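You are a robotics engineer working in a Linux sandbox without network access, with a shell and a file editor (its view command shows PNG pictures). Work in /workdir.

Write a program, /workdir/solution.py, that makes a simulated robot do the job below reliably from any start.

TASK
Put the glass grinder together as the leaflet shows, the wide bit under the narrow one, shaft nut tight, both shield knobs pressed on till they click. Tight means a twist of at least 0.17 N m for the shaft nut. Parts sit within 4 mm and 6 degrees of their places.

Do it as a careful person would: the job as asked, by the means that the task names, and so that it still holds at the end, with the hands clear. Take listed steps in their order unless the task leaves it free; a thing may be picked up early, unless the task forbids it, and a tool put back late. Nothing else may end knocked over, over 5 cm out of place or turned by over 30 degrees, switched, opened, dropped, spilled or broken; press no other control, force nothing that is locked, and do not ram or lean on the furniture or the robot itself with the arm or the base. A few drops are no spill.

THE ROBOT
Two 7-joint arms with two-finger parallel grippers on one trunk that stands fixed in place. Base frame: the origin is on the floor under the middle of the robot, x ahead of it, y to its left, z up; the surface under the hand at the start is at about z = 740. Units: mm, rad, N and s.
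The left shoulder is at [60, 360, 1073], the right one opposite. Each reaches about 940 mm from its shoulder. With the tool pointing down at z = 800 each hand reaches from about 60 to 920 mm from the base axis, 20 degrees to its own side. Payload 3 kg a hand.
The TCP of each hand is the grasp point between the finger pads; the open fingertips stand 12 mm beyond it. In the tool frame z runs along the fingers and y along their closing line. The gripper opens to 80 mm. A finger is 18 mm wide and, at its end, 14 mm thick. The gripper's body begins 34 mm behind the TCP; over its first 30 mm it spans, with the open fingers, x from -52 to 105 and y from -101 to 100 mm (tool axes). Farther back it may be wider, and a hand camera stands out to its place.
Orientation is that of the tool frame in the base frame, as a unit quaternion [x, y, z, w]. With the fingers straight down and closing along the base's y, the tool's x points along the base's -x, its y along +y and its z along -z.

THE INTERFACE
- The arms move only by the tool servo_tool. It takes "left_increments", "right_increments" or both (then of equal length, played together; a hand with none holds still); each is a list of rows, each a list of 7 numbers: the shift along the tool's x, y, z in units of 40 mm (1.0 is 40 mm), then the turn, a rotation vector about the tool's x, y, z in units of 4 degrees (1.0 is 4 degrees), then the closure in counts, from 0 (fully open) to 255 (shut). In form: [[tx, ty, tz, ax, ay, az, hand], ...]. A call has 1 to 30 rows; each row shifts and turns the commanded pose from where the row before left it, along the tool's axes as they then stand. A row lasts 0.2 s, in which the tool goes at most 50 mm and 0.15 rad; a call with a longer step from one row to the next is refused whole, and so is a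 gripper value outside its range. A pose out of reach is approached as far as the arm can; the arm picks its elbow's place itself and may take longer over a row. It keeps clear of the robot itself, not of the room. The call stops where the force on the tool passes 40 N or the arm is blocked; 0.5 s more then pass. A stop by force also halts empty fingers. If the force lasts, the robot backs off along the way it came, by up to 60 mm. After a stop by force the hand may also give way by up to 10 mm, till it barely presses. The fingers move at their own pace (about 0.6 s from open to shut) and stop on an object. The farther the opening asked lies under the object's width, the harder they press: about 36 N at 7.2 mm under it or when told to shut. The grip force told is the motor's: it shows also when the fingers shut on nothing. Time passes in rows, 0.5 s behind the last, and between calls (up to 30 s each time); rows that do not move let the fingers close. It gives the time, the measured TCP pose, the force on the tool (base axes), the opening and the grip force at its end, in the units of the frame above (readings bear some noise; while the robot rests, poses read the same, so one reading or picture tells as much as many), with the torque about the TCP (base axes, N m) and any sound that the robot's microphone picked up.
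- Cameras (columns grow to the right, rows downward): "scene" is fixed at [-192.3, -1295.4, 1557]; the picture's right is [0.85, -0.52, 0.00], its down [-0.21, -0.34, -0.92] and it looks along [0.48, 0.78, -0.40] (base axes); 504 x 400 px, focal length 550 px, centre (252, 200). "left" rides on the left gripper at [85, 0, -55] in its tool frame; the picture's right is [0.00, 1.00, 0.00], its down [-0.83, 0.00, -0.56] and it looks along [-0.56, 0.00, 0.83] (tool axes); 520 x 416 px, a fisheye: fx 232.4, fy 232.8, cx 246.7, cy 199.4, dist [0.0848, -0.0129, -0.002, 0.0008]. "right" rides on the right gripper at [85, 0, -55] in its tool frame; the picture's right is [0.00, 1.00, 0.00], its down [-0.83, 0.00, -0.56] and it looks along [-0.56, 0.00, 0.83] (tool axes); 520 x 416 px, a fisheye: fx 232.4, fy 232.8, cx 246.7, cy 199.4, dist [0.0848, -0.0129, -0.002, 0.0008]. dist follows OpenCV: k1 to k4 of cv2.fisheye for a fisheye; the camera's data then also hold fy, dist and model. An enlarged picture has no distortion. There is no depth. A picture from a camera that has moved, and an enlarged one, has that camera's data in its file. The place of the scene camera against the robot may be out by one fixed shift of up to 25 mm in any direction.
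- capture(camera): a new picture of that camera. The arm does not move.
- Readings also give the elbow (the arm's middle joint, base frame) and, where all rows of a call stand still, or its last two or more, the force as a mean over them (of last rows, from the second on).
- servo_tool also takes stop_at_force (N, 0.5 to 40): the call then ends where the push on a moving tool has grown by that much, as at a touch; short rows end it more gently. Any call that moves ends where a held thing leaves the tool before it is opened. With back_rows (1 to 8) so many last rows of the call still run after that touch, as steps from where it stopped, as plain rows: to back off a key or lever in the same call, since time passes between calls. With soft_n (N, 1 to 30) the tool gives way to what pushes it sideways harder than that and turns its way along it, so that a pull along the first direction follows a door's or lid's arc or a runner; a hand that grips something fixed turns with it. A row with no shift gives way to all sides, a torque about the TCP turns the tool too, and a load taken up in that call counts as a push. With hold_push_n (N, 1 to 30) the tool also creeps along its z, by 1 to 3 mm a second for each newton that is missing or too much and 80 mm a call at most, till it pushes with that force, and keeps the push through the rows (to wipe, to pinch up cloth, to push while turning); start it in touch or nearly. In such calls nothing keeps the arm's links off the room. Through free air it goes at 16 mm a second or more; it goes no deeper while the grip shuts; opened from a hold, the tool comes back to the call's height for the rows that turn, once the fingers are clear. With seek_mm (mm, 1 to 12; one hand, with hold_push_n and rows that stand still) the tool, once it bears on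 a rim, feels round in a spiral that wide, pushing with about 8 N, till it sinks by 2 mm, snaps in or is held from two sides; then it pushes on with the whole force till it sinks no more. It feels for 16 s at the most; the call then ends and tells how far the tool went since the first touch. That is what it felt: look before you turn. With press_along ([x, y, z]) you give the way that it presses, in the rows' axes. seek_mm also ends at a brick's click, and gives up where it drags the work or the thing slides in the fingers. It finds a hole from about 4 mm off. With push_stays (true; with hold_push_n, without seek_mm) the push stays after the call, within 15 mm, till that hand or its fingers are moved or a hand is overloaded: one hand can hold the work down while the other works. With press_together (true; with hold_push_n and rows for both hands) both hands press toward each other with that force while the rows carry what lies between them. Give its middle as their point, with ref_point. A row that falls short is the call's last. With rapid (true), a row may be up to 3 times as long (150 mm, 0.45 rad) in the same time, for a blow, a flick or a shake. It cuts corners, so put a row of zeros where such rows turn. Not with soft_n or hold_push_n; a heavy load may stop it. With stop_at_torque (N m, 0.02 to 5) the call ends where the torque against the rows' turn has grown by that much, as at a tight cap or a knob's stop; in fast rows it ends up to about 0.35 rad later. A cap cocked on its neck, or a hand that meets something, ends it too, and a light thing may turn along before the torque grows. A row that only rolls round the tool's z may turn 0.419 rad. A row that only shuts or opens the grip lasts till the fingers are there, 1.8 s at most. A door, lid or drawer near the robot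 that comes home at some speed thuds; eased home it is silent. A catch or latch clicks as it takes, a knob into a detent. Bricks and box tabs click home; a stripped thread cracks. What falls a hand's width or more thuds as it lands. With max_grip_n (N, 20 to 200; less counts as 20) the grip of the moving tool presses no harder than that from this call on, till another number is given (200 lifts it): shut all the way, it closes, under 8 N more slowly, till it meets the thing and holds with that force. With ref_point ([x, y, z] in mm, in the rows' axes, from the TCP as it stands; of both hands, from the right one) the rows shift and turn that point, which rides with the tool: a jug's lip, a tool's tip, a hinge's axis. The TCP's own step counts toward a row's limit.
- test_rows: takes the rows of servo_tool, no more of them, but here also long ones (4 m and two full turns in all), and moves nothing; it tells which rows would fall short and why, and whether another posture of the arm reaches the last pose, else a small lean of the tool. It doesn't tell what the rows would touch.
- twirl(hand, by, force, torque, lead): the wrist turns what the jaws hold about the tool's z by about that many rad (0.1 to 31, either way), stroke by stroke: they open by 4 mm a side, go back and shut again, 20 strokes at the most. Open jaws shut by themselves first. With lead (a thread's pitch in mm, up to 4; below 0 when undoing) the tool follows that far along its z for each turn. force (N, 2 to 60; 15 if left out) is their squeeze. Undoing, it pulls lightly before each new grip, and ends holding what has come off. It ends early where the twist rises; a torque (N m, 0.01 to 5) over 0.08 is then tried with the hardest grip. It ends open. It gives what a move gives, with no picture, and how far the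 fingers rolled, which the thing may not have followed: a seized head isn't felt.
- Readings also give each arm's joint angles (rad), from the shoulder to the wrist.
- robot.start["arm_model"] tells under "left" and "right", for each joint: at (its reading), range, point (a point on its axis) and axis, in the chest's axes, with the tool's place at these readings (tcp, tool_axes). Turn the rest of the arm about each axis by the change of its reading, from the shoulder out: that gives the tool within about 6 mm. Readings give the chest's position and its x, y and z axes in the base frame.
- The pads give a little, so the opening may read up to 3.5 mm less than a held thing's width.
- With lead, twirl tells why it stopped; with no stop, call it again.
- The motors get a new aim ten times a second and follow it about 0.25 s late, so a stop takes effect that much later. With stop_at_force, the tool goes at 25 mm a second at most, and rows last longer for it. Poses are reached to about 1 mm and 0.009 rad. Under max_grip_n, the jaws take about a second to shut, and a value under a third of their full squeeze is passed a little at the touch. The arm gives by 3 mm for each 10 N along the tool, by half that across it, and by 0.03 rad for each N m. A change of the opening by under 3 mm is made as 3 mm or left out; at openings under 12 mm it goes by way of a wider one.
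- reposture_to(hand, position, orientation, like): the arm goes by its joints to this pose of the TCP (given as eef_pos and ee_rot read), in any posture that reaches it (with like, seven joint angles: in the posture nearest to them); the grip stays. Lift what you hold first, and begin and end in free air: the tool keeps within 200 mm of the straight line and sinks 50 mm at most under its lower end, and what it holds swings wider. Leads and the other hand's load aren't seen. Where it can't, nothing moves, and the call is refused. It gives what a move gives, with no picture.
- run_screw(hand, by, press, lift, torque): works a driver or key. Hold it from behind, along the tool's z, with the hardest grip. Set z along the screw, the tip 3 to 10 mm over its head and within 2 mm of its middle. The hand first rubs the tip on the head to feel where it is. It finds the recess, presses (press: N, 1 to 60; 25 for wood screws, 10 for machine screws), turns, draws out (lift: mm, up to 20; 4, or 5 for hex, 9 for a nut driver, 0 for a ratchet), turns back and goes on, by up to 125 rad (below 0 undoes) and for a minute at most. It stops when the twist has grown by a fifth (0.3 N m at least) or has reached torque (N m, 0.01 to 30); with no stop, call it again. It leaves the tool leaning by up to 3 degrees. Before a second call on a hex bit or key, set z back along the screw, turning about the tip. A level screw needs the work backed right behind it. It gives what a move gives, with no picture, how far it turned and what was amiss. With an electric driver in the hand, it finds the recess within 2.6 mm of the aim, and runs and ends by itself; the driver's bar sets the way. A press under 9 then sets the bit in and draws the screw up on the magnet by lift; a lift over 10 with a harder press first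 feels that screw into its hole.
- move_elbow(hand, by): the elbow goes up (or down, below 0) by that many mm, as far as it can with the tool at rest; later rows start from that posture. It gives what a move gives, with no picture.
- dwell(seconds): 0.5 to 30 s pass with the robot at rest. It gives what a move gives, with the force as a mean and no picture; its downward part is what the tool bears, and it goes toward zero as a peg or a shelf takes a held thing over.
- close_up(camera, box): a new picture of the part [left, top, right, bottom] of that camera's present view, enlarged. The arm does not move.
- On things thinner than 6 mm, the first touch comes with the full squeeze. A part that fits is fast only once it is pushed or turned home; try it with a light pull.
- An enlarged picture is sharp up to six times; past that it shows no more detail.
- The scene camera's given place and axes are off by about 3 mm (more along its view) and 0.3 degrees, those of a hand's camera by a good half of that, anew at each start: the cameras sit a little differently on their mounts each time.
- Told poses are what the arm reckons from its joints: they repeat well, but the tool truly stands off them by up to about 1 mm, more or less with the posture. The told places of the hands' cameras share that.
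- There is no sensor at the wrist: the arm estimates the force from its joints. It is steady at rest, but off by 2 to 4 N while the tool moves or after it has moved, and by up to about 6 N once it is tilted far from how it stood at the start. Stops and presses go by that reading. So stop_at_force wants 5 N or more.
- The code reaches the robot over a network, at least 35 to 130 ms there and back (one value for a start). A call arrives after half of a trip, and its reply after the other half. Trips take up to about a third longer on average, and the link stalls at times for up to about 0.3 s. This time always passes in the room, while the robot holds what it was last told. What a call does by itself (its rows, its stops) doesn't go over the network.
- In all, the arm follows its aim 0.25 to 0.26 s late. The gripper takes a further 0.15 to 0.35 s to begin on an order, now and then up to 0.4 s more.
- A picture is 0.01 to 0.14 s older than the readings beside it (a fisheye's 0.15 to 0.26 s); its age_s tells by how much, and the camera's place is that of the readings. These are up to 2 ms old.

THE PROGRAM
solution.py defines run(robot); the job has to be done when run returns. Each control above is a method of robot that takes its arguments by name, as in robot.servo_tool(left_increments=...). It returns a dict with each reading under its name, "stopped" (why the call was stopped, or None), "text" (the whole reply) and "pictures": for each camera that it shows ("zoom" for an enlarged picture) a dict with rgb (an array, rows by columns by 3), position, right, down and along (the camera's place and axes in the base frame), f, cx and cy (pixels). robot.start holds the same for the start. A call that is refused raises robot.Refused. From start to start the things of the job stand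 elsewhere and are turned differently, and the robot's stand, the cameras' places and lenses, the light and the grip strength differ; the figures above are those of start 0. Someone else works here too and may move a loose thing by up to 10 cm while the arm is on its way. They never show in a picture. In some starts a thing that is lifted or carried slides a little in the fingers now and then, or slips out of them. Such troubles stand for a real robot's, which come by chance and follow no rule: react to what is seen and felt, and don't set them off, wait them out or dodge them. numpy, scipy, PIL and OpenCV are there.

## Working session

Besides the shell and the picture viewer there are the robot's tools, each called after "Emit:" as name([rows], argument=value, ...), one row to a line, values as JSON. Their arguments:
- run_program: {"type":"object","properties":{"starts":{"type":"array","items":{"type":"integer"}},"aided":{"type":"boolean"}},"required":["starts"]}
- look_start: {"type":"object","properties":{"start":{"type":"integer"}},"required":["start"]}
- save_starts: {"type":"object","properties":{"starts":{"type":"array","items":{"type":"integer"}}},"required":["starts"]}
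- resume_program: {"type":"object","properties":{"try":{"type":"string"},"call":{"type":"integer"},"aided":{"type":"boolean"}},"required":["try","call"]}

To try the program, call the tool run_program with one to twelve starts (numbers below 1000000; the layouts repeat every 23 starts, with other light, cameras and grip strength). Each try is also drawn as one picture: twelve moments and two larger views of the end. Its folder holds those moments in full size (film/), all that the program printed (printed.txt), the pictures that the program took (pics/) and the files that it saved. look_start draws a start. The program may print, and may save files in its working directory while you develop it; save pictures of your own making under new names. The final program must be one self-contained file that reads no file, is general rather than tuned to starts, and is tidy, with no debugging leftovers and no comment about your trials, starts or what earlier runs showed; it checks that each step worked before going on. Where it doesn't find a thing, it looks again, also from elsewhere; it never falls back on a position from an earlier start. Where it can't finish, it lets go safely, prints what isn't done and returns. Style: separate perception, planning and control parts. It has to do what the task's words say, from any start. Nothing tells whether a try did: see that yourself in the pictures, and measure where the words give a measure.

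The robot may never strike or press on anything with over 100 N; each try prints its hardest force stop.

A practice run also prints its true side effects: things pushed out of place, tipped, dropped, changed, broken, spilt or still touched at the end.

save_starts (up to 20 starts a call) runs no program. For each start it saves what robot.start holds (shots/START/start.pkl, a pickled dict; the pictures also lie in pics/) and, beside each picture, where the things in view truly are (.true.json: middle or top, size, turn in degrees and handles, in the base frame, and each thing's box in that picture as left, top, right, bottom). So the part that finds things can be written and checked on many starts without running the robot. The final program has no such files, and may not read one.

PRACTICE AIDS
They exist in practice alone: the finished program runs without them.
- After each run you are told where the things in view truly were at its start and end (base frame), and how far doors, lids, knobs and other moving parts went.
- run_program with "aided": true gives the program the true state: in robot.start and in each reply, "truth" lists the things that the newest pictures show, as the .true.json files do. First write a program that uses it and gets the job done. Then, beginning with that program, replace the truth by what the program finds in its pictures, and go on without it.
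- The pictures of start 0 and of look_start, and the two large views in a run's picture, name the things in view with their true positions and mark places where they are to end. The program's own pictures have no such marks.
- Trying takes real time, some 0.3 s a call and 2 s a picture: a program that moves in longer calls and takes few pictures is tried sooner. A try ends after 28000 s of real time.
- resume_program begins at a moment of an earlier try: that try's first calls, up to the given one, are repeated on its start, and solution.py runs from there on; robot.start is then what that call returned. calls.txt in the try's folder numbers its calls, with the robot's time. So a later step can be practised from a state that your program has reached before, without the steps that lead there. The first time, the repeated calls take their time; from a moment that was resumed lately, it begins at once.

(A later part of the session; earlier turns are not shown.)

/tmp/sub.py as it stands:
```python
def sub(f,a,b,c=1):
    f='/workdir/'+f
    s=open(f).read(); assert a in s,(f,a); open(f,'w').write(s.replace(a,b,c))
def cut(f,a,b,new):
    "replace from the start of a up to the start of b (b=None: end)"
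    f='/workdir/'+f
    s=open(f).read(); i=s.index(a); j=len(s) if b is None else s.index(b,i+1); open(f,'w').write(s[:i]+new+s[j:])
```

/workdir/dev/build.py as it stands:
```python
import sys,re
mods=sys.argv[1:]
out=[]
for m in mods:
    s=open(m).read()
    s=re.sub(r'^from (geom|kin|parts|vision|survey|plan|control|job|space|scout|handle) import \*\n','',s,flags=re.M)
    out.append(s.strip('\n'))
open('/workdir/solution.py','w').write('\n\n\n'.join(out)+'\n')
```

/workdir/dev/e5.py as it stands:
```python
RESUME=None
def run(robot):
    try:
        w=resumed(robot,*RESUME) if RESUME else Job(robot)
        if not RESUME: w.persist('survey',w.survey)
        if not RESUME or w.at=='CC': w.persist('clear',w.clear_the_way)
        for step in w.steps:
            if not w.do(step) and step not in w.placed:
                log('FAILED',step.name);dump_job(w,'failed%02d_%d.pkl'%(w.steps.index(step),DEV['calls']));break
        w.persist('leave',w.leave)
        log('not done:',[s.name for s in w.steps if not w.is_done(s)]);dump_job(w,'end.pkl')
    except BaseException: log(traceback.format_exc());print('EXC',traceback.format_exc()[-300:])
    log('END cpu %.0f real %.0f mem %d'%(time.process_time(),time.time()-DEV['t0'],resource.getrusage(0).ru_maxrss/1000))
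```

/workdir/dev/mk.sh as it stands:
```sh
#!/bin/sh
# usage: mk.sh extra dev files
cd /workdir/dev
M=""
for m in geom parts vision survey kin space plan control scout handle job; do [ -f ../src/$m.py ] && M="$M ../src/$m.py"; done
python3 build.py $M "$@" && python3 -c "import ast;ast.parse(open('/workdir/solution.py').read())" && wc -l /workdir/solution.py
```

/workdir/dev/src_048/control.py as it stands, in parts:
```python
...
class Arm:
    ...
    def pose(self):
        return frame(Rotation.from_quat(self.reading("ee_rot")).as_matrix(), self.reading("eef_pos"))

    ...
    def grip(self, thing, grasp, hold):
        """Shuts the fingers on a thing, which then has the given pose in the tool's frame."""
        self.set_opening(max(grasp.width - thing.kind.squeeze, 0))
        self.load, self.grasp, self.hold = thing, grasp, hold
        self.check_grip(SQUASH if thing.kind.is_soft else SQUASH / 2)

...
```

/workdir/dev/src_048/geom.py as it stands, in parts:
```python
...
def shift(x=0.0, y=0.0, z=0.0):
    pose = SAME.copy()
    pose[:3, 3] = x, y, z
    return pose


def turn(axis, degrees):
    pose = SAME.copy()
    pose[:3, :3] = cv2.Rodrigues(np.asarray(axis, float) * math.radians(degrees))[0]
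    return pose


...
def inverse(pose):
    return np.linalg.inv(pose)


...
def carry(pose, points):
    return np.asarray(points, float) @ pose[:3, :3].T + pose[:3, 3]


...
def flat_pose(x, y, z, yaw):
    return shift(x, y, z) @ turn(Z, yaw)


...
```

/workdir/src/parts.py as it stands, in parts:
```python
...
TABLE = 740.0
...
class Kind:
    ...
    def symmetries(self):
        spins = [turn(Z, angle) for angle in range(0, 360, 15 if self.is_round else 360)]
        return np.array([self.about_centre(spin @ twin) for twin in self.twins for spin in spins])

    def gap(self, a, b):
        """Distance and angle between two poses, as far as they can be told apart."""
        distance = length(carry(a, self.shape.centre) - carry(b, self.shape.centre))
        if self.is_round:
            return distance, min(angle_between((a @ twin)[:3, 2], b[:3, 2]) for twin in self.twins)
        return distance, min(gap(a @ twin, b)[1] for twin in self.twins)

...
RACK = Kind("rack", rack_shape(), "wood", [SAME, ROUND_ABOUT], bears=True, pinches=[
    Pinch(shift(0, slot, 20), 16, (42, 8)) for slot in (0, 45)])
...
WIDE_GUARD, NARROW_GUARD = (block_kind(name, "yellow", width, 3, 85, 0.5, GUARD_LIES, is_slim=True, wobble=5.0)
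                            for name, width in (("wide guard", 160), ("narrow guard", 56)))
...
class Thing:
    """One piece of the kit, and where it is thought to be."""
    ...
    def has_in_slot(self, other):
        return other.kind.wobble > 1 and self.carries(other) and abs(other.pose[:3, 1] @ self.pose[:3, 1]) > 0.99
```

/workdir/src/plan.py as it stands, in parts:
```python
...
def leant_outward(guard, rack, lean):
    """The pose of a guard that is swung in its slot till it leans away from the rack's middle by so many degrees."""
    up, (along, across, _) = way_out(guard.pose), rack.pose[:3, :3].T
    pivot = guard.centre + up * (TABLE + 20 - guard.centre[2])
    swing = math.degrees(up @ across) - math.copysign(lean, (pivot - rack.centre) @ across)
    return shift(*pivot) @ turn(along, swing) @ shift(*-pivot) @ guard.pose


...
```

Emit:
run_program(starts=[200,28,206,207,208,209,210,211], aided=true)

```text
start 200: the program ran to its end; ended at 2438 s after 1364 calls; force stops 0; side effects: grinder rack tipped; picture: runs/052_start200/film.png
truly, at the start (base frame, mm): grinder housing middle [622.0, 182.0, 815.0], turned -89.0 degrees; water tray middle [503.0, 450.0, 755.0], turned -136.0 degrees; work grid middle [735.0, 459.0, 748.0], turned -156.0 degrees; work grid middle [902.0, 557.0, 748.0], turned 36.0 degrees; shaft seal middle [781.0, -267.0, 744.0], turned -63.0 degrees; wide grinding bit middle [495.0, -218.0, 752.0], turned -22.0 degrees; narrow grinding bit middle [735.0, 34.0, 750.0], turned 78.0 degrees; wick sponge middle [495.0, 139.0, 761.0], turned -45.0 degrees; filler block middle [901.0, -148.0, 752.0], turned 81.0 degrees; straight fence middle [649.0, -283.0, 752.0], turned 109.0 degrees; wide splash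 guard middle [815.0, -183.0, 794.0], turned 0.0 degrees; narrow splash guard middle [815.0, -93.0, 794.0], turned 0.0 degrees; shield post middle [659.0, -128.0, 818.0], turned -89.0 degrees; narrow splash guard middle [815.0, -138.0, 794.0], turned 0.0 degrees; shield post middle [661.0, -183.0, 818.0], turned -89.0 degrees; eye shield middle [643.0, 696.0, 750.0], turned -160.0 degrees
truly, at the end (base frame, mm): grinder housing middle [622.0, 182.0, 815.0], turned -89.0 degrees; water tray middle [616.0, 182.0, 825.0], turned 91.0 degrees; work grid middle [616.0, 227.0, 842.0], turned 90.0 degrees; work grid middle [617.0, 137.0, 842.0], turned -90.0 degrees; shaft seal middle [617.0, 182.0, 830.0], turned 11.0 degrees; wide grinding bit middle [617.0, 182.0, 846.0], turned -40.0 degrees; narrow grinding bit middle [617.0, 182.0, 868.0], turned 83.0 degrees; wick sponge middle [639.0, 182.0, 835.0], turned -89.0 degrees; filler block middle [594.0, 181.0, 826.0], turned 90.0 degrees; straight fence middle [565.0, 183.0, 843.0], turned 90.0 degrees; wide splash guard middle [704.0, 182.0, 852.0], turned 91.0 degrees; narrow splash guard middle [992.0, -176.0, 743.0], turned -81.0 degrees; shield post middle [659.0, -128.0, 818.0], turned -89.0 degrees; narrow splash guard middle [997.0, -105.0, 741.0], turned 5.0 degrees; shield post middle [661.0, -183.0, 818.0], turned -89.0 degrees; eye shield middle [643.0, 696.0, 750.0], turned -160.0 degrees
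clear: the filler block is not where it was
filler block: no hand can get at the filler block
wide guard: servo_tool was refused: row 1 steps farther than a row can; nothing moved
narrow guard: the narrow guard is not where it was
narrow guard: the narrow guard is not where it was
narrow guard: the narrow guard is nowhere to be seen
narrow guard: no hand can get at the narrow guard
narrow guard: no hand can get at the narrow guard
narrow guard: no hand can get at the narrow guard
narrow guard: no hand can get at the narrow guard
narrow guard: no hand can get at the narrow guard
narrow guard: no hand can get at the narrow guard
narrow guard: no hand can get at the narrow guard
narrow guard: no hand can get at the narrow guard
narrow guard: no hand can get at the narrow guard
narrow guard: no hand can get at the narrow guard
narrow guard: no hand can get at the narrow guard
EXC ts)
  File "solution.py", line 3261, in call
    if time.time()-DEV['t0']>DEV.get('cap',5000) or DEV.get('mish',0)>DEV.get('most',16): raise DevCap('dev cap')
                                                                                          ^^^^^^^^^^^^^^^^^^^^^^^
<run_path>.DevCap: dev cap

start 28: the program ran to its end; ended at 2575 s after 1462 calls; force stops 0; side effects: none; picture: runs/052_start28/film.png
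truly, at the start (base frame, mm): grinder housing middle [695.0, 83.0, 815.0], turned 88.0 degrees; water tray middle [536.0, 354.0, 755.0], turned 152.0 degrees; work grid middle [731.0, 395.0, 748.0], turned -179.0 degrees; work grid middle [889.0, 373.0, 748.0], turned -111.0 degrees; shaft seal middle [466.0, 12.0, 744.0], turned 124.0 degrees; wide grinding bit middle [436.0, -114.0, 752.0], turned -100.0 degrees; narrow grinding bit middle [728.0, -135.0, 750.0], turned -131.0 degrees; wick sponge middle [682.0, -363.0, 761.0], turned -110.0 degrees; filler block middle [918.0, -209.0, 752.0], turned -28.0 degrees; straight fence middle [490.0, -280.0, 766.0], turned 153.0 degrees; wide splash guard middle [819.0, -306.0, 794.0], turned 1.0 degrees; narrow splash guard middle [818.0, -216.0, 794.0], turned 1.0 degrees; shield post middle [596.0, -250.0, 818.0], turned -100.0 degrees; narrow splash guard middle [819.0, -261.0, 794.0], turned 1.0 degrees; shield post middle [587.0, -304.0, 818.0], turned -100.0 degrees; eye shield middle [600.0, 602.0, 750.0], turned -173.0 degrees
truly, at the end (base frame, mm): grinder housing middle [695.0, 83.0, 815.0], turned 88.0 degrees; water tray middle [700.0, 83.0, 825.0], turned 88.0 degrees; work grid middle [699.0, 38.0, 842.0], turned -91.0 degrees; work grid middle [702.0, 128.0, 842.0], turned 88.0 degrees; shaft seal middle [700.0, 83.0, 830.0], turned 140.0 degrees; wide grinding bit middle [700.0, 83.0, 846.0], turned 65.0 degrees; narrow grinding bit middle [700.0, 83.0, 868.0], turned -72.0 degrees; wick sponge middle [678.0, 83.0, 835.0], turned -93.0 degrees; filler block middle [723.0, 82.0, 826.0], turned 88.0 degrees; straight fence middle [753.0, 82.0, 843.0], turned -92.0 degrees; wide splash guard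 middle [608.0, 87.0, 852.0], turned 88.0 degrees; narrow splash guard middle [654.0, 191.0, 853.0], turned -2.0 degrees; shield post middle [704.0, 190.0, 874.0], turned -61.0 degrees; narrow splash guard middle [646.0, -18.0, 852.0], turned -2.0 degrees; shield post middle [696.0, -24.0, 874.0], turned -85.0 degrees; eye shield middle [700.0, 82.0, 935.0], turned 88.0 degrees
water tray: the water tray has slid in the fingers
wide guard: servo_tool was refused: row 1 steps farther than a row can; nothing moved
narrow guard: the narrow guard is not where it was
narrow guard: the narrow guard is not where it was
narrow guard: the narrow guard is not in the fingers
narrow guard: the narrow guard is not in the fingers
narrow guard: the narrow guard is not in the fingers
shield post: the shield post is not where it was
shield post: the shield post is not where it was
shield knob: the shield knob is not in the fingers

start 206: the program ran to its end; ended at 1916 s after 1142 calls; force stops 1, the hardest at 40 N; side effects: none; picture: runs/052_start206/film.png
truly, at the start (base frame, mm): grinder housing middle [562.0, 110.0, 815.0], turned 179.0 degrees; water tray middle [543.0, 373.0, 755.0], turned 124.0 degrees; work grid middle [735.0, 394.0, 748.0], turned -15.0 degrees; work grid middle [907.0, 566.0, 748.0], turned 17.0 degrees; shaft seal middle [579.0, -182.0, 758.0], turned -31.0 degrees; wide grinding bit middle [793.0, 84.0, 752.0], turned -130.0 degrees; narrow grinding bit middle [560.0, -56.0, 750.0], turned 88.0 degrees; wick sponge middle [774.0, -61.0, 761.0], turned -25.0 degrees; filler block middle [830.0, 172.0, 752.0], turned 136.0 degrees; straight fence middle [750.0, -306.0, 752.0], turned -142.0 degrees; wide splash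 guard middle [888.0, -193.0, 794.0], turned -21.0 degrees; narrow splash guard middle [919.0, -109.0, 794.0], turned -21.0 degrees; shield post middle [725.0, -180.0, 818.0], turned -90.0 degrees; narrow splash guard middle [903.0, -151.0, 794.0], turned -21.0 degrees; shield post middle [725.0, -235.0, 818.0], turned -90.0 degrees; eye shield middle [646.0, 624.0, 750.0], turned -31.0 degrees
truly, at the end (base frame, mm): grinder housing middle [561.0, 110.0, 815.0], turned 179.0 degrees; water tray middle [561.0, 115.0, 825.0], turned 179.0 degrees; work grid middle [606.0, 115.0, 842.0], turned -1.0 degrees; work grid middle [516.0, 116.0, 842.0], turned 179.0 degrees; shaft seal middle [562.0, 115.0, 830.0], turned -10.0 degrees; wide grinding bit middle [561.0, 115.0, 846.0], turned 111.0 degrees; narrow grinding bit middle [561.0, 115.0, 868.0], turned 66.0 degrees; wick sponge middle [561.0, 93.0, 835.0], turned 0.0 degrees; filler block middle [562.0, 138.0, 826.0], turned 0.0 degrees; straight fence middle [562.0, 167.0, 843.0], turned -1.0 degrees; wide splash guard middle [560.0, 23.0, 852.0], turned -1.0 degrees; narrow splash guard middle [453.0, 67.0, 852.0], turned -91.0 degrees; shield post middle [454.0, 117.0, 874.0], turned -42.0 degrees; narrow splash guard middle [668.0, 63.0, 852.0], turned 89.0 degrees; shield post middle [668.0, 114.0, 874.0], turned -76.0 degrees; eye shield middle [560.0, 114.0, 935.0], turned -1.0 degrees
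wick sponge: the wick sponge has slid in the fingers
narrow guard: the narrow guard is not where it was
narrow guard: the narrow guard is not where it was
eye shield: the housing is not where it was
shield knob: the shield knob is not in the fingers

start 207: the program ran to its end; ended at 2132 s after 1289 calls; force stops 0; side effects: none; picture: runs/052_start207/film.png
truly, at the start (base frame, mm): grinder housing middle [665.0, 190.0, 815.0], turned -1.0 degrees; water tray middle [565.0, 450.0, 755.0], turned 41.0 degrees; work grid middle [765.0, 392.0, 748.0], turned 8.0 degrees; work grid middle [780.0, 604.0, 748.0], turned -29.0 degrees; shaft seal middle [400.0, 170.0, 744.0], turned -33.0 degrees; wide grinding bit middle [585.0, -269.0, 752.0], turned 155.0 degrees; narrow grinding bit middle [544.0, -246.0, 750.0], turned 91.0 degrees; wick sponge middle [805.0, -13.0, 761.0], turned -162.0 degrees; filler block middle [744.0, -120.0, 752.0], turned 79.0 degrees; straight fence middle [700.0, 13.0, 759.0], turned -161.0 degrees; wide splash guard middle [855.0, -192.0, 794.0], turned 3.0 degrees; narrow splash guard middle [850.0, -102.0, 794.0], turned 3.0 degrees; shield post middle [673.0, -130.0, 818.0], turned -91.0 degrees; narrow splash guard middle [853.0, -147.0, 794.0], turned 3.0 degrees; shield post middle [672.0, -185.0, 818.0], turned -91.0 degrees; eye shield middle [563.0, 656.0, 750.0], turned -177.0 degrees
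truly, at the end (base frame, mm): grinder housing middle [665.0, 190.0, 815.0], turned -1.0 degrees; water tray middle [664.0, 185.0, 825.0], turned -1.0 degrees; work grid middle [619.0, 187.0, 842.0], turned 179.0 degrees; work grid middle [709.0, 185.0, 842.0], turned -1.0 degrees; shaft seal middle [665.0, 185.0, 830.0], turned -69.0 degrees; wide grinding bit middle [665.0, 185.0, 846.0], turned 92.0 degrees; narrow grinding bit middle [665.0, 185.0, 868.0], turned 124.0 degrees; wick sponge middle [664.0, 208.0, 835.0], turned -1.0 degrees; filler block middle [664.0, 163.0, 826.0], turned -1.0 degrees; straight fence middle [664.0, 135.0, 843.0], turned 179.0 degrees; wide splash guard middle [667.0, 273.0, 852.0], turned -1.0 degrees; narrow splash guard middle [768.0, 234.0, 852.0], turned 89.0 degrees; shield post middle [772.0, 183.0, 874.0], turned -16.0 degrees; narrow splash guard middle [563.0, 238.0, 852.0], turned 89.0 degrees; shield post middle [558.0, 187.0, 874.0], turned -62.0 degrees; eye shield middle [664.0, 185.0, 935.0], turned 179.0 degrees
narrow guard: the narrow guard is not where it was
narrow guard: the narrow guard is not where it was
shield post: the shield post is not where it was
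shield post: the shield post is not where it was

start 208: the program ran to its end; ended at 2537 s after 1493 calls; force stops 0; side effects: none; picture: runs/052_start208/film.png
truly, at the start (base frame, mm): grinder housing middle [740.0, 141.0, 815.0], turned -90.0 degrees; water tray middle [561.0, 412.0, 755.0], turned -3.0 degrees; work grid middle [731.0, 362.0, 748.0], turned 11.0 degrees; work grid middle [896.0, 438.0, 748.0], turned -95.0 degrees; shaft seal middle [619.0, -94.0, 758.0], turned -54.0 degrees; wide grinding bit middle [834.0, -30.0, 752.0], turned 115.0 degrees; narrow grinding bit middle [638.0, -183.0, 764.0], turned 116.0 degrees; wick sponge middle [627.0, -286.0, 761.0], turned -43.0 degrees; filler block middle [558.0, -89.0, 752.0], turned -117.0 degrees; straight fence middle [720.0, -43.0, 768.0], turned 135.0 degrees; wide splash guard middle [887.0, -271.0, 794.0], turned 6.0 degrees; narrow splash guard middle [879.0, -181.0, 794.0], turned 6.0 degrees; shield post middle [730.0, -166.0, 818.0], turned -89.0 degrees; narrow splash guard middle [883.0, -226.0, 794.0], turned 6.0 degrees; shield post middle [730.0, -221.0, 818.0], turned -89.0 degrees; eye shield middle [780.0, 610.0, 750.0], turned -27.0 degrees
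truly, at the end (base frame, mm): grinder housing middle [737.0, 154.0, 815.0], turned -76.0 degrees; water tray middle [733.0, 152.0, 825.0], turned -76.0 degrees; work grid middle [723.0, 196.0, 842.0], turned 104.0 degrees; work grid middle [744.0, 109.0, 842.0], turned -76.0 degrees; shaft seal middle [733.0, 152.0, 830.0], turned 19.0 degrees; wide grinding bit middle [732.0, 153.0, 846.0], turned 103.0 degrees; narrow grinding bit middle [733.0, 152.0, 868.0], turned -97.0 degrees; wick sponge middle [755.0, 158.0, 835.0], turned 104.0 degrees; filler block middle [712.0, 147.0, 826.0], turned -76.0 degrees; straight fence middle [684.0, 140.0, 843.0], turned 103.0 degrees; wide splash guard middle [817.0, 174.0, 852.0], turned -76.0 degrees; narrow splash guard middle [807.0, 60.0, 852.0], turned 14.0 degrees; shield post middle [707.0, 256.0, 874.0], turned -54.0 degrees; narrow splash guard middle [757.0, 264.0, 852.0], turned 14.0 degrees; shield post middle [758.0, 49.0, 874.0], turned 66.0 degrees; eye shield middle [733.0, 153.0, 935.0], turned -76.0 degrees
narrow bit: the narrow bit is not in the fingers
shaft nut: the shaft nut is not where it was
narrow guard: the narrow guard is not where it was
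narrow guard: the narrow guard is not where it was
narrow guard: the narrow guard is not where it was

start 209: the program ran to its end; ended at 2163 s after 1269 calls; force stops 0; side effects: none; picture: runs/052_start209/film.png
truly, at the start (base frame, mm): grinder housing middle [649.0, 249.0, 815.0], turned -91.0 degrees; water tray middle [534.0, 495.0, 755.0], turned -26.0 degrees; work grid middle [717.0, 531.0, 748.0], turned 6.0 degrees; work grid middle [897.0, 616.0, 748.0], turned 120.0 degrees; shaft seal middle [800.0, 170.0, 744.0], turned -42.0 degrees; wide grinding bit middle [486.0, 219.0, 752.0], turned 160.0 degrees; narrow grinding bit middle [591.0, 96.0, 748.0], turned 4.0 degrees; wick sponge middle [486.0, -147.0, 761.0], turned 61.0 degrees; filler block middle [729.0, -166.0, 752.0], turned -36.0 degrees; straight fence middle [733.0, -209.0, 752.0], turned 179.0 degrees; wide splash guard middle [897.0, -128.0, 794.0], turned -4.0 degrees; narrow splash guard middle [903.0, -39.0, 794.0], turned -4.0 degrees; shield post middle [675.0, -80.0, 818.0], turned -90.0 degrees; narrow splash guard middle [900.0, -84.0, 794.0], turned -4.0 degrees; shield post middle [675.0, -135.0, 818.0], turned -90.0 degrees; eye shield middle [659.0, 721.0, 750.0], turned -29.0 degrees
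truly, at the end (base frame, mm): grinder housing middle [644.0, 251.0, 815.0], turned -84.0 degrees; water tray middle [639.0, 250.0, 825.0], turned 96.0 degrees; work grid middle [634.0, 295.0, 842.0], turned 96.0 degrees; work grid middle [643.0, 205.0, 842.0], turned -84.0 degrees; wide grinding bit middle [639.0, 251.0, 846.0], turned -50.0 degrees; narrow grinding bit middle [639.0, 251.0, 868.0], turned 147.0 degrees; wick sponge middle [661.0, 253.0, 835.0], turned 96.0 degrees; filler block middle [616.0, 248.0, 826.0], turned -85.0 degrees; straight fence middle [586.0, 245.0, 843.0], turned 96.0 degrees; wide splash guard middle [730.0, 259.0, 853.0], turned 96.0 degrees; narrow splash guard middle [700.0, 150.0, 853.0], turned 6.0 degrees; shield post middle [629.0, 357.0, 874.0], turned -56.0 degrees; narrow splash guard middle [679.0, 361.0, 853.0], turned 6.0 degrees; shield post middle [650.0, 144.0, 874.0], turned -73.0 degrees; eye shield middle [639.0, 251.0, 935.0], turned -85.0 degrees; shaft nut middle [639.0, 251.0, 884.0], turned -21.0 degrees
narrow guard: the narrow guard is not where it was
narrow guard: the narrow guard is not where it was
shield post: the shield post is not where it was

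start 210: the program ran to its end; ended at 2226 s after 1295 calls; force stops 0; side effects: none; picture: runs/052_start210/film.png
truly, at the start (base frame, mm): grinder housing middle [650.0, 254.0, 815.0], turned 15.0 degrees; water tray middle [605.0, 491.0, 755.0], turned -94.0 degrees; work grid middle [760.0, 515.0, 748.0], turned 0.0 degrees; work grid middle [906.0, 527.0, 748.0], turned -99.0 degrees; shaft seal middle [461.0, 314.0, 744.0], turned -72.0 degrees; wide grinding bit middle [540.0, 16.0, 766.0], turned -156.0 degrees; narrow grinding bit middle [724.0, 84.0, 748.0], turned 120.0 degrees; wick sponge middle [774.0, 43.0, 761.0], turned -129.0 degrees; filler block middle [587.0, 91.0, 748.0], turned -17.0 degrees; straight fence middle [552.0, -113.0, 766.0], turned -87.0 degrees; wide splash guard middle [921.0, -127.0, 794.0], turned 26.0 degrees; narrow splash guard middle [882.0, -46.0, 794.0], turned 26.0 degrees; shield post middle [675.0, -80.0, 818.0], turned -90.0 degrees; narrow splash guard middle [902.0, -87.0, 794.0], turned 26.0 degrees; shield post middle [675.0, -135.0, 818.0], turned -90.0 degrees; eye shield middle [572.0, 700.0, 750.0], turned 6.0 degrees
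truly, at the end (base frame, mm): grinder housing middle [650.0, 254.0, 815.0], turned 15.0 degrees; water tray middle [651.0, 250.0, 825.0], turned 15.0 degrees; work grid middle [608.0, 238.0, 842.0], turned -165.0 degrees; work grid middle [695.0, 262.0, 842.0], turned 15.0 degrees; shaft seal middle [652.0, 249.0, 830.0], turned 20.0 degrees; wide grinding bit middle [652.0, 249.0, 846.0], turned -62.0 degrees; narrow grinding bit middle [652.0, 249.0, 868.0], turned 97.0 degrees; wick sponge middle [646.0, 271.0, 835.0], turned -166.0 degrees; filler block middle [658.0, 227.0, 826.0], turned 15.0 degrees; straight fence middle [665.0, 199.0, 843.0], turned 15.0 degrees; wide splash guard middle [628.0, 338.0, 852.0], turned 15.0 degrees; narrow splash guard middle [535.0, 270.0, 852.0], turned 105.0 degrees; shield post middle [755.0, 276.0, 874.0], turned -91.0 degrees; narrow splash guard middle [738.0, 324.0, 852.0], turned 105.0 degrees; shield post middle [548.0, 221.0, 874.0], turned -22.0 degrees; eye shield middle [651.0, 248.0, 935.0], turned 15.0 degrees
shaft seal: the shaft seal is not in the fingers
filler block: the filler block has slid in the fingers
narrow bit: the narrow bit is not in the fingers
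narrow guard: the narrow guard is not where it was
narrow guard: no hand can get at the narrow guard
narrow guard: the narrow guard has slid in the fingers
narrow guard: servo_tool was refused: row 1 steps farther than a row can; nothing moved
eye shield: the eye shield is not in the fingers
eye shield: the housing is not where it was

start 211: the program ran to its end; ended at 2350 s after 1369 calls; force stops 0; side effects: grinder rack tipped; picture: runs/052_start211/film.png
truly, at the start (base frame, mm): grinder housing middle [703.0, 196.0, 815.0], turned -94.0 degrees; water tray middle [537.0, 439.0, 755.0], turned 95.0 degrees; work grid middle [714.0, 426.0, 748.0], turned 15.0 degrees; work grid middle [887.0, 536.0, 748.0], turned 22.0 degrees; shaft seal middle [465.0, 71.0, 744.0], turned -35.0 degrees; wide grinding bit middle [765.0, -15.0, 752.0], turned -8.0 degrees; narrow grinding bit middle [665.0, -87.0, 764.0], turned -158.0 degrees; wick sponge middle [527.0, 115.0, 761.0], turned -41.0 degrees; filler block middle [471.0, -175.0, 752.0], turned 131.0 degrees; straight fence middle [682.0, -254.0, 752.0], turned 3.0 degrees; wide splash guard middle [841.0, -214.0, 794.0], turned 4.0 degrees; narrow splash guard middle [835.0, -124.0, 794.0], turned 4.0 degrees; shield post middle [686.0, -128.0, 818.0], turned -89.0 degrees; narrow splash guard middle [838.0, -169.0, 794.0], turned 4.0 degrees; shield post middle [687.0, -183.0, 818.0], turned -89.0 degrees; eye shield middle [558.0, 656.0, 750.0], turned -28.0 degrees
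truly, at the end (base frame, mm): grinder housing middle [703.0, 196.0, 815.0], turned -94.0 degrees; water tray middle [699.0, 196.0, 825.0], turned 86.0 degrees; work grid middle [702.0, 241.0, 842.0], turned 86.0 degrees; work grid middle [696.0, 151.0, 842.0], turned -94.0 degrees; shaft seal middle [699.0, 196.0, 830.0], turned 22.0 degrees; wide grinding bit middle [698.0, 196.0, 846.0], turned -43.0 degrees; narrow grinding bit middle [699.0, 196.0, 868.0], turned -102.0 degrees; wick sponge middle [721.0, 194.0, 835.0], turned 86.0 degrees; filler block middle [676.0, 197.0, 826.0], turned 86.0 degrees; straight fence middle [647.0, 201.0, 843.0], turned 87.0 degrees; wide splash guard middle [788.0, 190.0, 852.0], turned 86.0 degrees; narrow splash guard middle [756.0, 299.0, 852.0], turned -4.0 degrees; shield post middle [706.0, 303.0, 874.0], turned -59.0 degrees; narrow splash guard middle [742.0, 89.0, 853.0], turned -4.0 degrees; shield post middle [691.0, 89.0, 874.0], turned -85.0 degrees; eye shield middle [699.0, 195.0, 935.0], turned -94.0 degrees
wick sponge: the wick sponge is not in the fingers
wick sponge: the wick sponge has slipped
narrow bit: the narrow bit is not in the fingers
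narrow bit: the narrow bit has slid in the fingers
narrow bit: the narrow bit has slid in the fingers
narrow bit: the narrow bit has slid in the fingers
narrow bit: the narrow bit has slid in the fingers
wide guard: servo_tool was refused: row 1 steps farther than a row can; nothing moved
narrow guard: the narrow guard is not where it was
narrow guard: the narrow guard is not where it was
narrow guard: the narrow guard has slid in the fingers
narrow guard: the narrow guard has slid in the fingers
shield post: the shield post is not where it was
shield post: the shield post has slid in the fingers
shield post: the shield post is not where it was
shield knob: the fingers met something on their way to the shield knob
```

```bash
cd /workdir/dev; for r in 207 211; do sed -n '/===== wide guard/,/===== narrow/p' ../runs/052_start$r/log.txt | head -22 | sed 's/stops so far[^|]*//' | cut -c1-210; echo; done; grep -n -A8 "^def straight" ../src/*.py | cut -c1-190
```

```text
[158 c815 t1398] ===== wide guard state10_815.pkl cpu 113 real 1244
[158 c815 t1398] route wide guard [ 855. -191.  795.] ('2.6', 'right', '[ 812. -193.  822.] yaw -176 lean 30', 'direct [623. 276. 880.] yaw 179 lean 30') 0.5s
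[159 c819 t1406]    near wide guard [ 855.5 -191.4  794.8] yaw 3.2 tilt 1.9 err [0.5 0.6 0.8] tr(yaw 3.0 tilt 2) d [ 0.4 -0.1 -0.2  0.1 -0.1 -0.1] s 0.96 [158]
[159 c824 t1413]    grip 3.2 36.2
[159 c825 t1416]    servo_tool right {'stop_at_force': 7.0} [813.6, -191.6, 824.6] F [0.7, 0.7, 3.6] w 5.2 36.1 stopped in row 10 (right hand): the force on the tool changed by as much as was asked; the command
[159 c827 t1419]    grip 3.2 35.9
[161 c830 t1420]    held wide guard d(tool) [ 0.  0. -0. -0.  0.  0.] err [ 0.2  0.2 -0.4] tr(yaw 3.0 tilt 16) [159, 160] 0.0s
[162 c831 t1420]    RACK stays 0.38 d 10.0
[162 c831 t1420] route wide guard [ 857. -197.  843.] ('1.2', 'right', '[ 813. -191.  868.] yaw -173 lean 34', 'direct [623. 276. 880.] yaw 179 lean 30') 0.0s
[163 c835 t1428]    group housing d [-0.3  0.2  0.5  0.  -0.  -0. ] err [-0.5  0.6  0.5] tr(yaw -1.0 tilt 0) s 0.70 [162] 0.1s
[163 c835 t1428]    grip 3.2 35.9
[165 c837 t1428]    held wide guard d(tool) [ 0.   0.1 -0.  -0.1  0.   0.1] err [-0.2  0.  -0.6] tr(yaw -1.0 tilt 0) [163, 164] 0.0s
[166 c841 t1440]    grip 3.2 36.0
[166 c841 t1440]    held wide guard d(tool) [-0.4 -0.  -1.4  0.   0.3  0. ] err [-0.6 -0.3  0.3] tr(yaw -1.0 tilt 0) [165] 0.1s
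[168 c846 t1444]    grip 3.2 36.0
[168 c846 t1444]    held wide guard d(tool) [ 0.  -0.1 -0.   0.  -0.  -0.1] err [-0.9  0.5  0.9] tr(yaw -1.0 tilt 0) [166, 167] 0.0s
[168 c846 t1444]    group housing d [ 0.  -0.2  0.5  0.1 -0.  -0.1] err [-0.5  0.4  0.5] tr(yaw -1.0 tilt 0) s 0.66 [162, 166, 167] 0.2s
[168 c850 t1450]    lowered, left 0.0
[170 c860 t1470]    SEATED [ 2.8 -0.3] s 0.84 TRUE off [ 0. -2. -0.] tilt 4 [168, 169]
[170 c860 t1470] ===== narrow guard state11_860.pkl cpu 115 real 1316

[169 c848 t1489] ===== wide guard state10_848.pkl cpu 84 real 1292
[169 c848 t1489] route wide guard [ 842. -214.  796.] ('4.1', 'right', '[ 841. -213.  829.] yaw 5 lean 15', 'handover') 5.1s
[170 c852 t1500]    near wide guard [ 841.6 -214.3  795.3] yaw 4.5 tilt 2.1 err [ 0.6 -0.3  1.3] tr(yaw 4.0 tilt 2) d [-0.2  0.1 -0.3 -0.1 -0.   0. ] s 0.92 [169]
[170 c862 t1513]    grip 3.0 25.3
[170 c863 t1515]    servo_tool right {'stop_at_force': 7.0} [841.8, -212.9, 829.9] F [-0.6, 1.6, 3.6] w 4.8 25.0 stopped in row 8 (right hand): the force on the tool changed by as much as was asked; the command
[170 c865 t1518]    grip 3.0 24.8
[171 c867 t1519]    held wide guard d(tool) [-0.   0.2  0.  -0.3 -0.  -0.2] err [0.4 0.4 0.5] tr(yaw 4.0 tilt 13) [170] 0.0s
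[172 c868 t1519]    RACK stays 0.17 d 12.6
[172 c869 t1523]    servo_tool right {'stop_at_force': 7.0} [841.7, -211.5, 857.5] F [-1.3, 0.5, 2.8] w 3.0 24.6 stopped in row 17 (right hand): the force on the tool changed by as much as was asked; the comman
[172 c871 t1526]    grip 3.0 24.6
[173 c873 t1528]    held wide guard d(tool) [-0.   0.2 -0.  -0.1 -0.   0.1] err [0.1 0.6 0. ] tr(yaw 5.0 tilt 43) [172] 0.0s
[174 c874 t1528]    RACK stays 0.19 d 9.6
[174 c875 t1533]    servo_tool right {'stop_at_force': 7.0} [838.1, -214.4, 862.9] F [-0.5, -0.3, 1.8] w 3.0 25.3 right hand out of reach, approached as far as the arm can: row 22 (row 22: joint 2 at its end (1
[174 c876 t1533] MISHAP servo_tool was refused: row 1 steps farther than a row can; nothing moved
[174 c877 t1535] route wide guard [ 842. -247.  899.] ('3.9', 'right', '[ 838. -214.  904.] yaw 17 lean 83', 'handover') 2.5s
[174 c879 t1548]    grip 3.0 24.7
[175 c881 t1549]    held wide guard d(tool) [-0.  -0.2  0.   0.1 -0.  -0.1] err [ 0.  -0.3  0.7] tr(yaw 11.0 tilt 95) [174] 0.0s
[176 c886 t1559]    refit wide guard [ 600.1    8.7 1059.7] yaw 11.1 tilt 84.9 err [ 0.1 -0.3  0.7] tr(yaw 11.0 tilt 95) d [ 0.1  0.   0.1 -0.2 -0.1  0.2] s 0.76 [175]
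[176 c893 t1568]    grip 3.0 24.7
[176 c895 t1572]    grip 3.0 25.4
[177 c897 t1573]    held wide guard d(tool) [-0.   0.4 -0.  -0.4  0.   0.2] err [ 0.3 -0.2 -0.1] tr(yaw 11.0 tilt 95) [176] 0.0s
[177 c897 t1573] route wide guard [ 600.    9. 1060.] ('0.2', 'left', '[ 599.   24. 1061.] yaw -122 lean 85', 'direct [789. 190. 868.] yaw -94 lean 0') 0.0s

../src/kin.py:119:def straight(a, b, step=40.0, swing=7.0):
../src/kin.py-120-    """Poses from a (left out) to b, at most step mm and swing degrees apart."""
../src/kin.py-121-    distance, angle = gap(a, b)
../src/kin.py-122-    count = max(1, math.ceil(distance / step), math.ceil(angle / swing))
../src/kin.py-123-    return [between(a, b, (k + 1) / count) for k in range(count)]
../src/kin.py-124-
../src/kin.py-125-
../src/kin.py-126-def sweep(a, b, long_way, step=40.0, swing=7.0):
../src/kin.py-127-    """Like straight, but the hand's lean and its yaw change apart, the yaw the short or the long way round."""
```

```bash
cd /workdir; cat > /tmp/ed.py <<'E'
from sub import *
sub('src/control.py','''        self.load, self.grasp, self.hold = thing, grasp, hold
''','''        self.load, self.grasp, self.hold, thing.pose = thing, grasp, hold, self.pose @ hold
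''')
E
PYTHONPATH=/tmp python3 /tmp/ed.py; grep -n "\.grip(" src/*.py | cut -c1-140; cd dev; cat > t65.py <<'E'
from d2 import *
for yaw in (3,170):
  rack=Thing(RACK,flat_pose(850,-150,TABLE,yaw))
  for slot,lean,twin in itertools.product((-45,45),(4,-2),(0,1,2,3)):
    g=Thing(NARROW_GUARD,rack.pose@shift(0,slot,20)@turn(X,lean)@shift(0,0,-8)@NARROW_GUARD.symmetries[twin])
    out=[]
    for l in (0,3.5):
        p=leant_outward(g,rack,l);c=carry(inverse(rack.pose)@p,NARROW_GUARD.shape.centre)
        out.append((np.round(gap(p,g.pose)[1],1),c.round(1)))
    if twin in (0,2) and yaw==3 or twin==3 and slot==45: print(yaw,slot,lean,twin,rack.has_in_slot(g),out)
E
python3 t65.py | sed 's/np.float64//g; s/array//g'; grep -h "RACK stays" ../runs/052_*/log.txt | wc -l
```

```text
src/handle.py:48:        arm.grip(thing, grasp, hold)
src/handle.py:174:            taker.grip(thing, take.grasp, inverse(own))
3 -45 4 0 True [((4.0), ([  0. , -45. ,  54.5])), ((0.5), ([  0. , -47.1,  54.4]))]
3 -45 4 2 True [((4.0), ([  0. , -45. ,  54.5])), ((0.5), ([  0. , -47.1,  54.4]))]
3 -45 -2 0 True [((2.0), ([  0. , -45. ,  54.5])), ((5.5), ([ -0. , -47.1,  54.4]))]
3 -45 -2 2 True [((2.0), ([  0. , -45. ,  54.5])), ((5.5), ([  0. , -47.1,  54.4]))]
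3 45 4 0 True [((4.0), ([ 0. , 45. , 54.5])), ((7.5), ([ 0. , 47.1, 54.4]))]
3 45 4 2 True [((4.0), ([ 0. , 45. , 54.5])), ((7.5), ([ 0. , 47.1, 54.4]))]
3 45 4 3 True [((4.0), ([ 0. , 45. , 54.5])), ((7.5), ([ 0. , 47.1, 54.4]))]
3 45 -2 0 True [((2.0), ([ 0. , 45. , 54.5])), ((1.5), ([ 0. , 47.1, 54.4]))]
3 45 -2 2 True [((2.0), ([ 0. , 45. , 54.5])), ((1.5), ([ 0. , 47.1, 54.4]))]
3 45 -2 3 True [((2.0), ([ 0. , 45. , 54.5])), ((1.5), ([ 0. , 47.1, 54.4]))]
170 45 4 3 True [((4.0), ([ 0. , 45. , 54.5])), ((7.5), ([ 0. , 47.1, 54.4]))]
170 45 -2 3 True [((2.0), ([ 0. , 45. , 54.5])), ((1.5), ([ 0. , 47.1, 54.4]))]
26
```

```bash
cd /workdir/dev; ./mk.sh log.py e5.py; python3 und.py
```

```text
3388 /workdir/solution.py
unused globals ['_mi', 'rel']
unused methods []
unknown self attrs []
```

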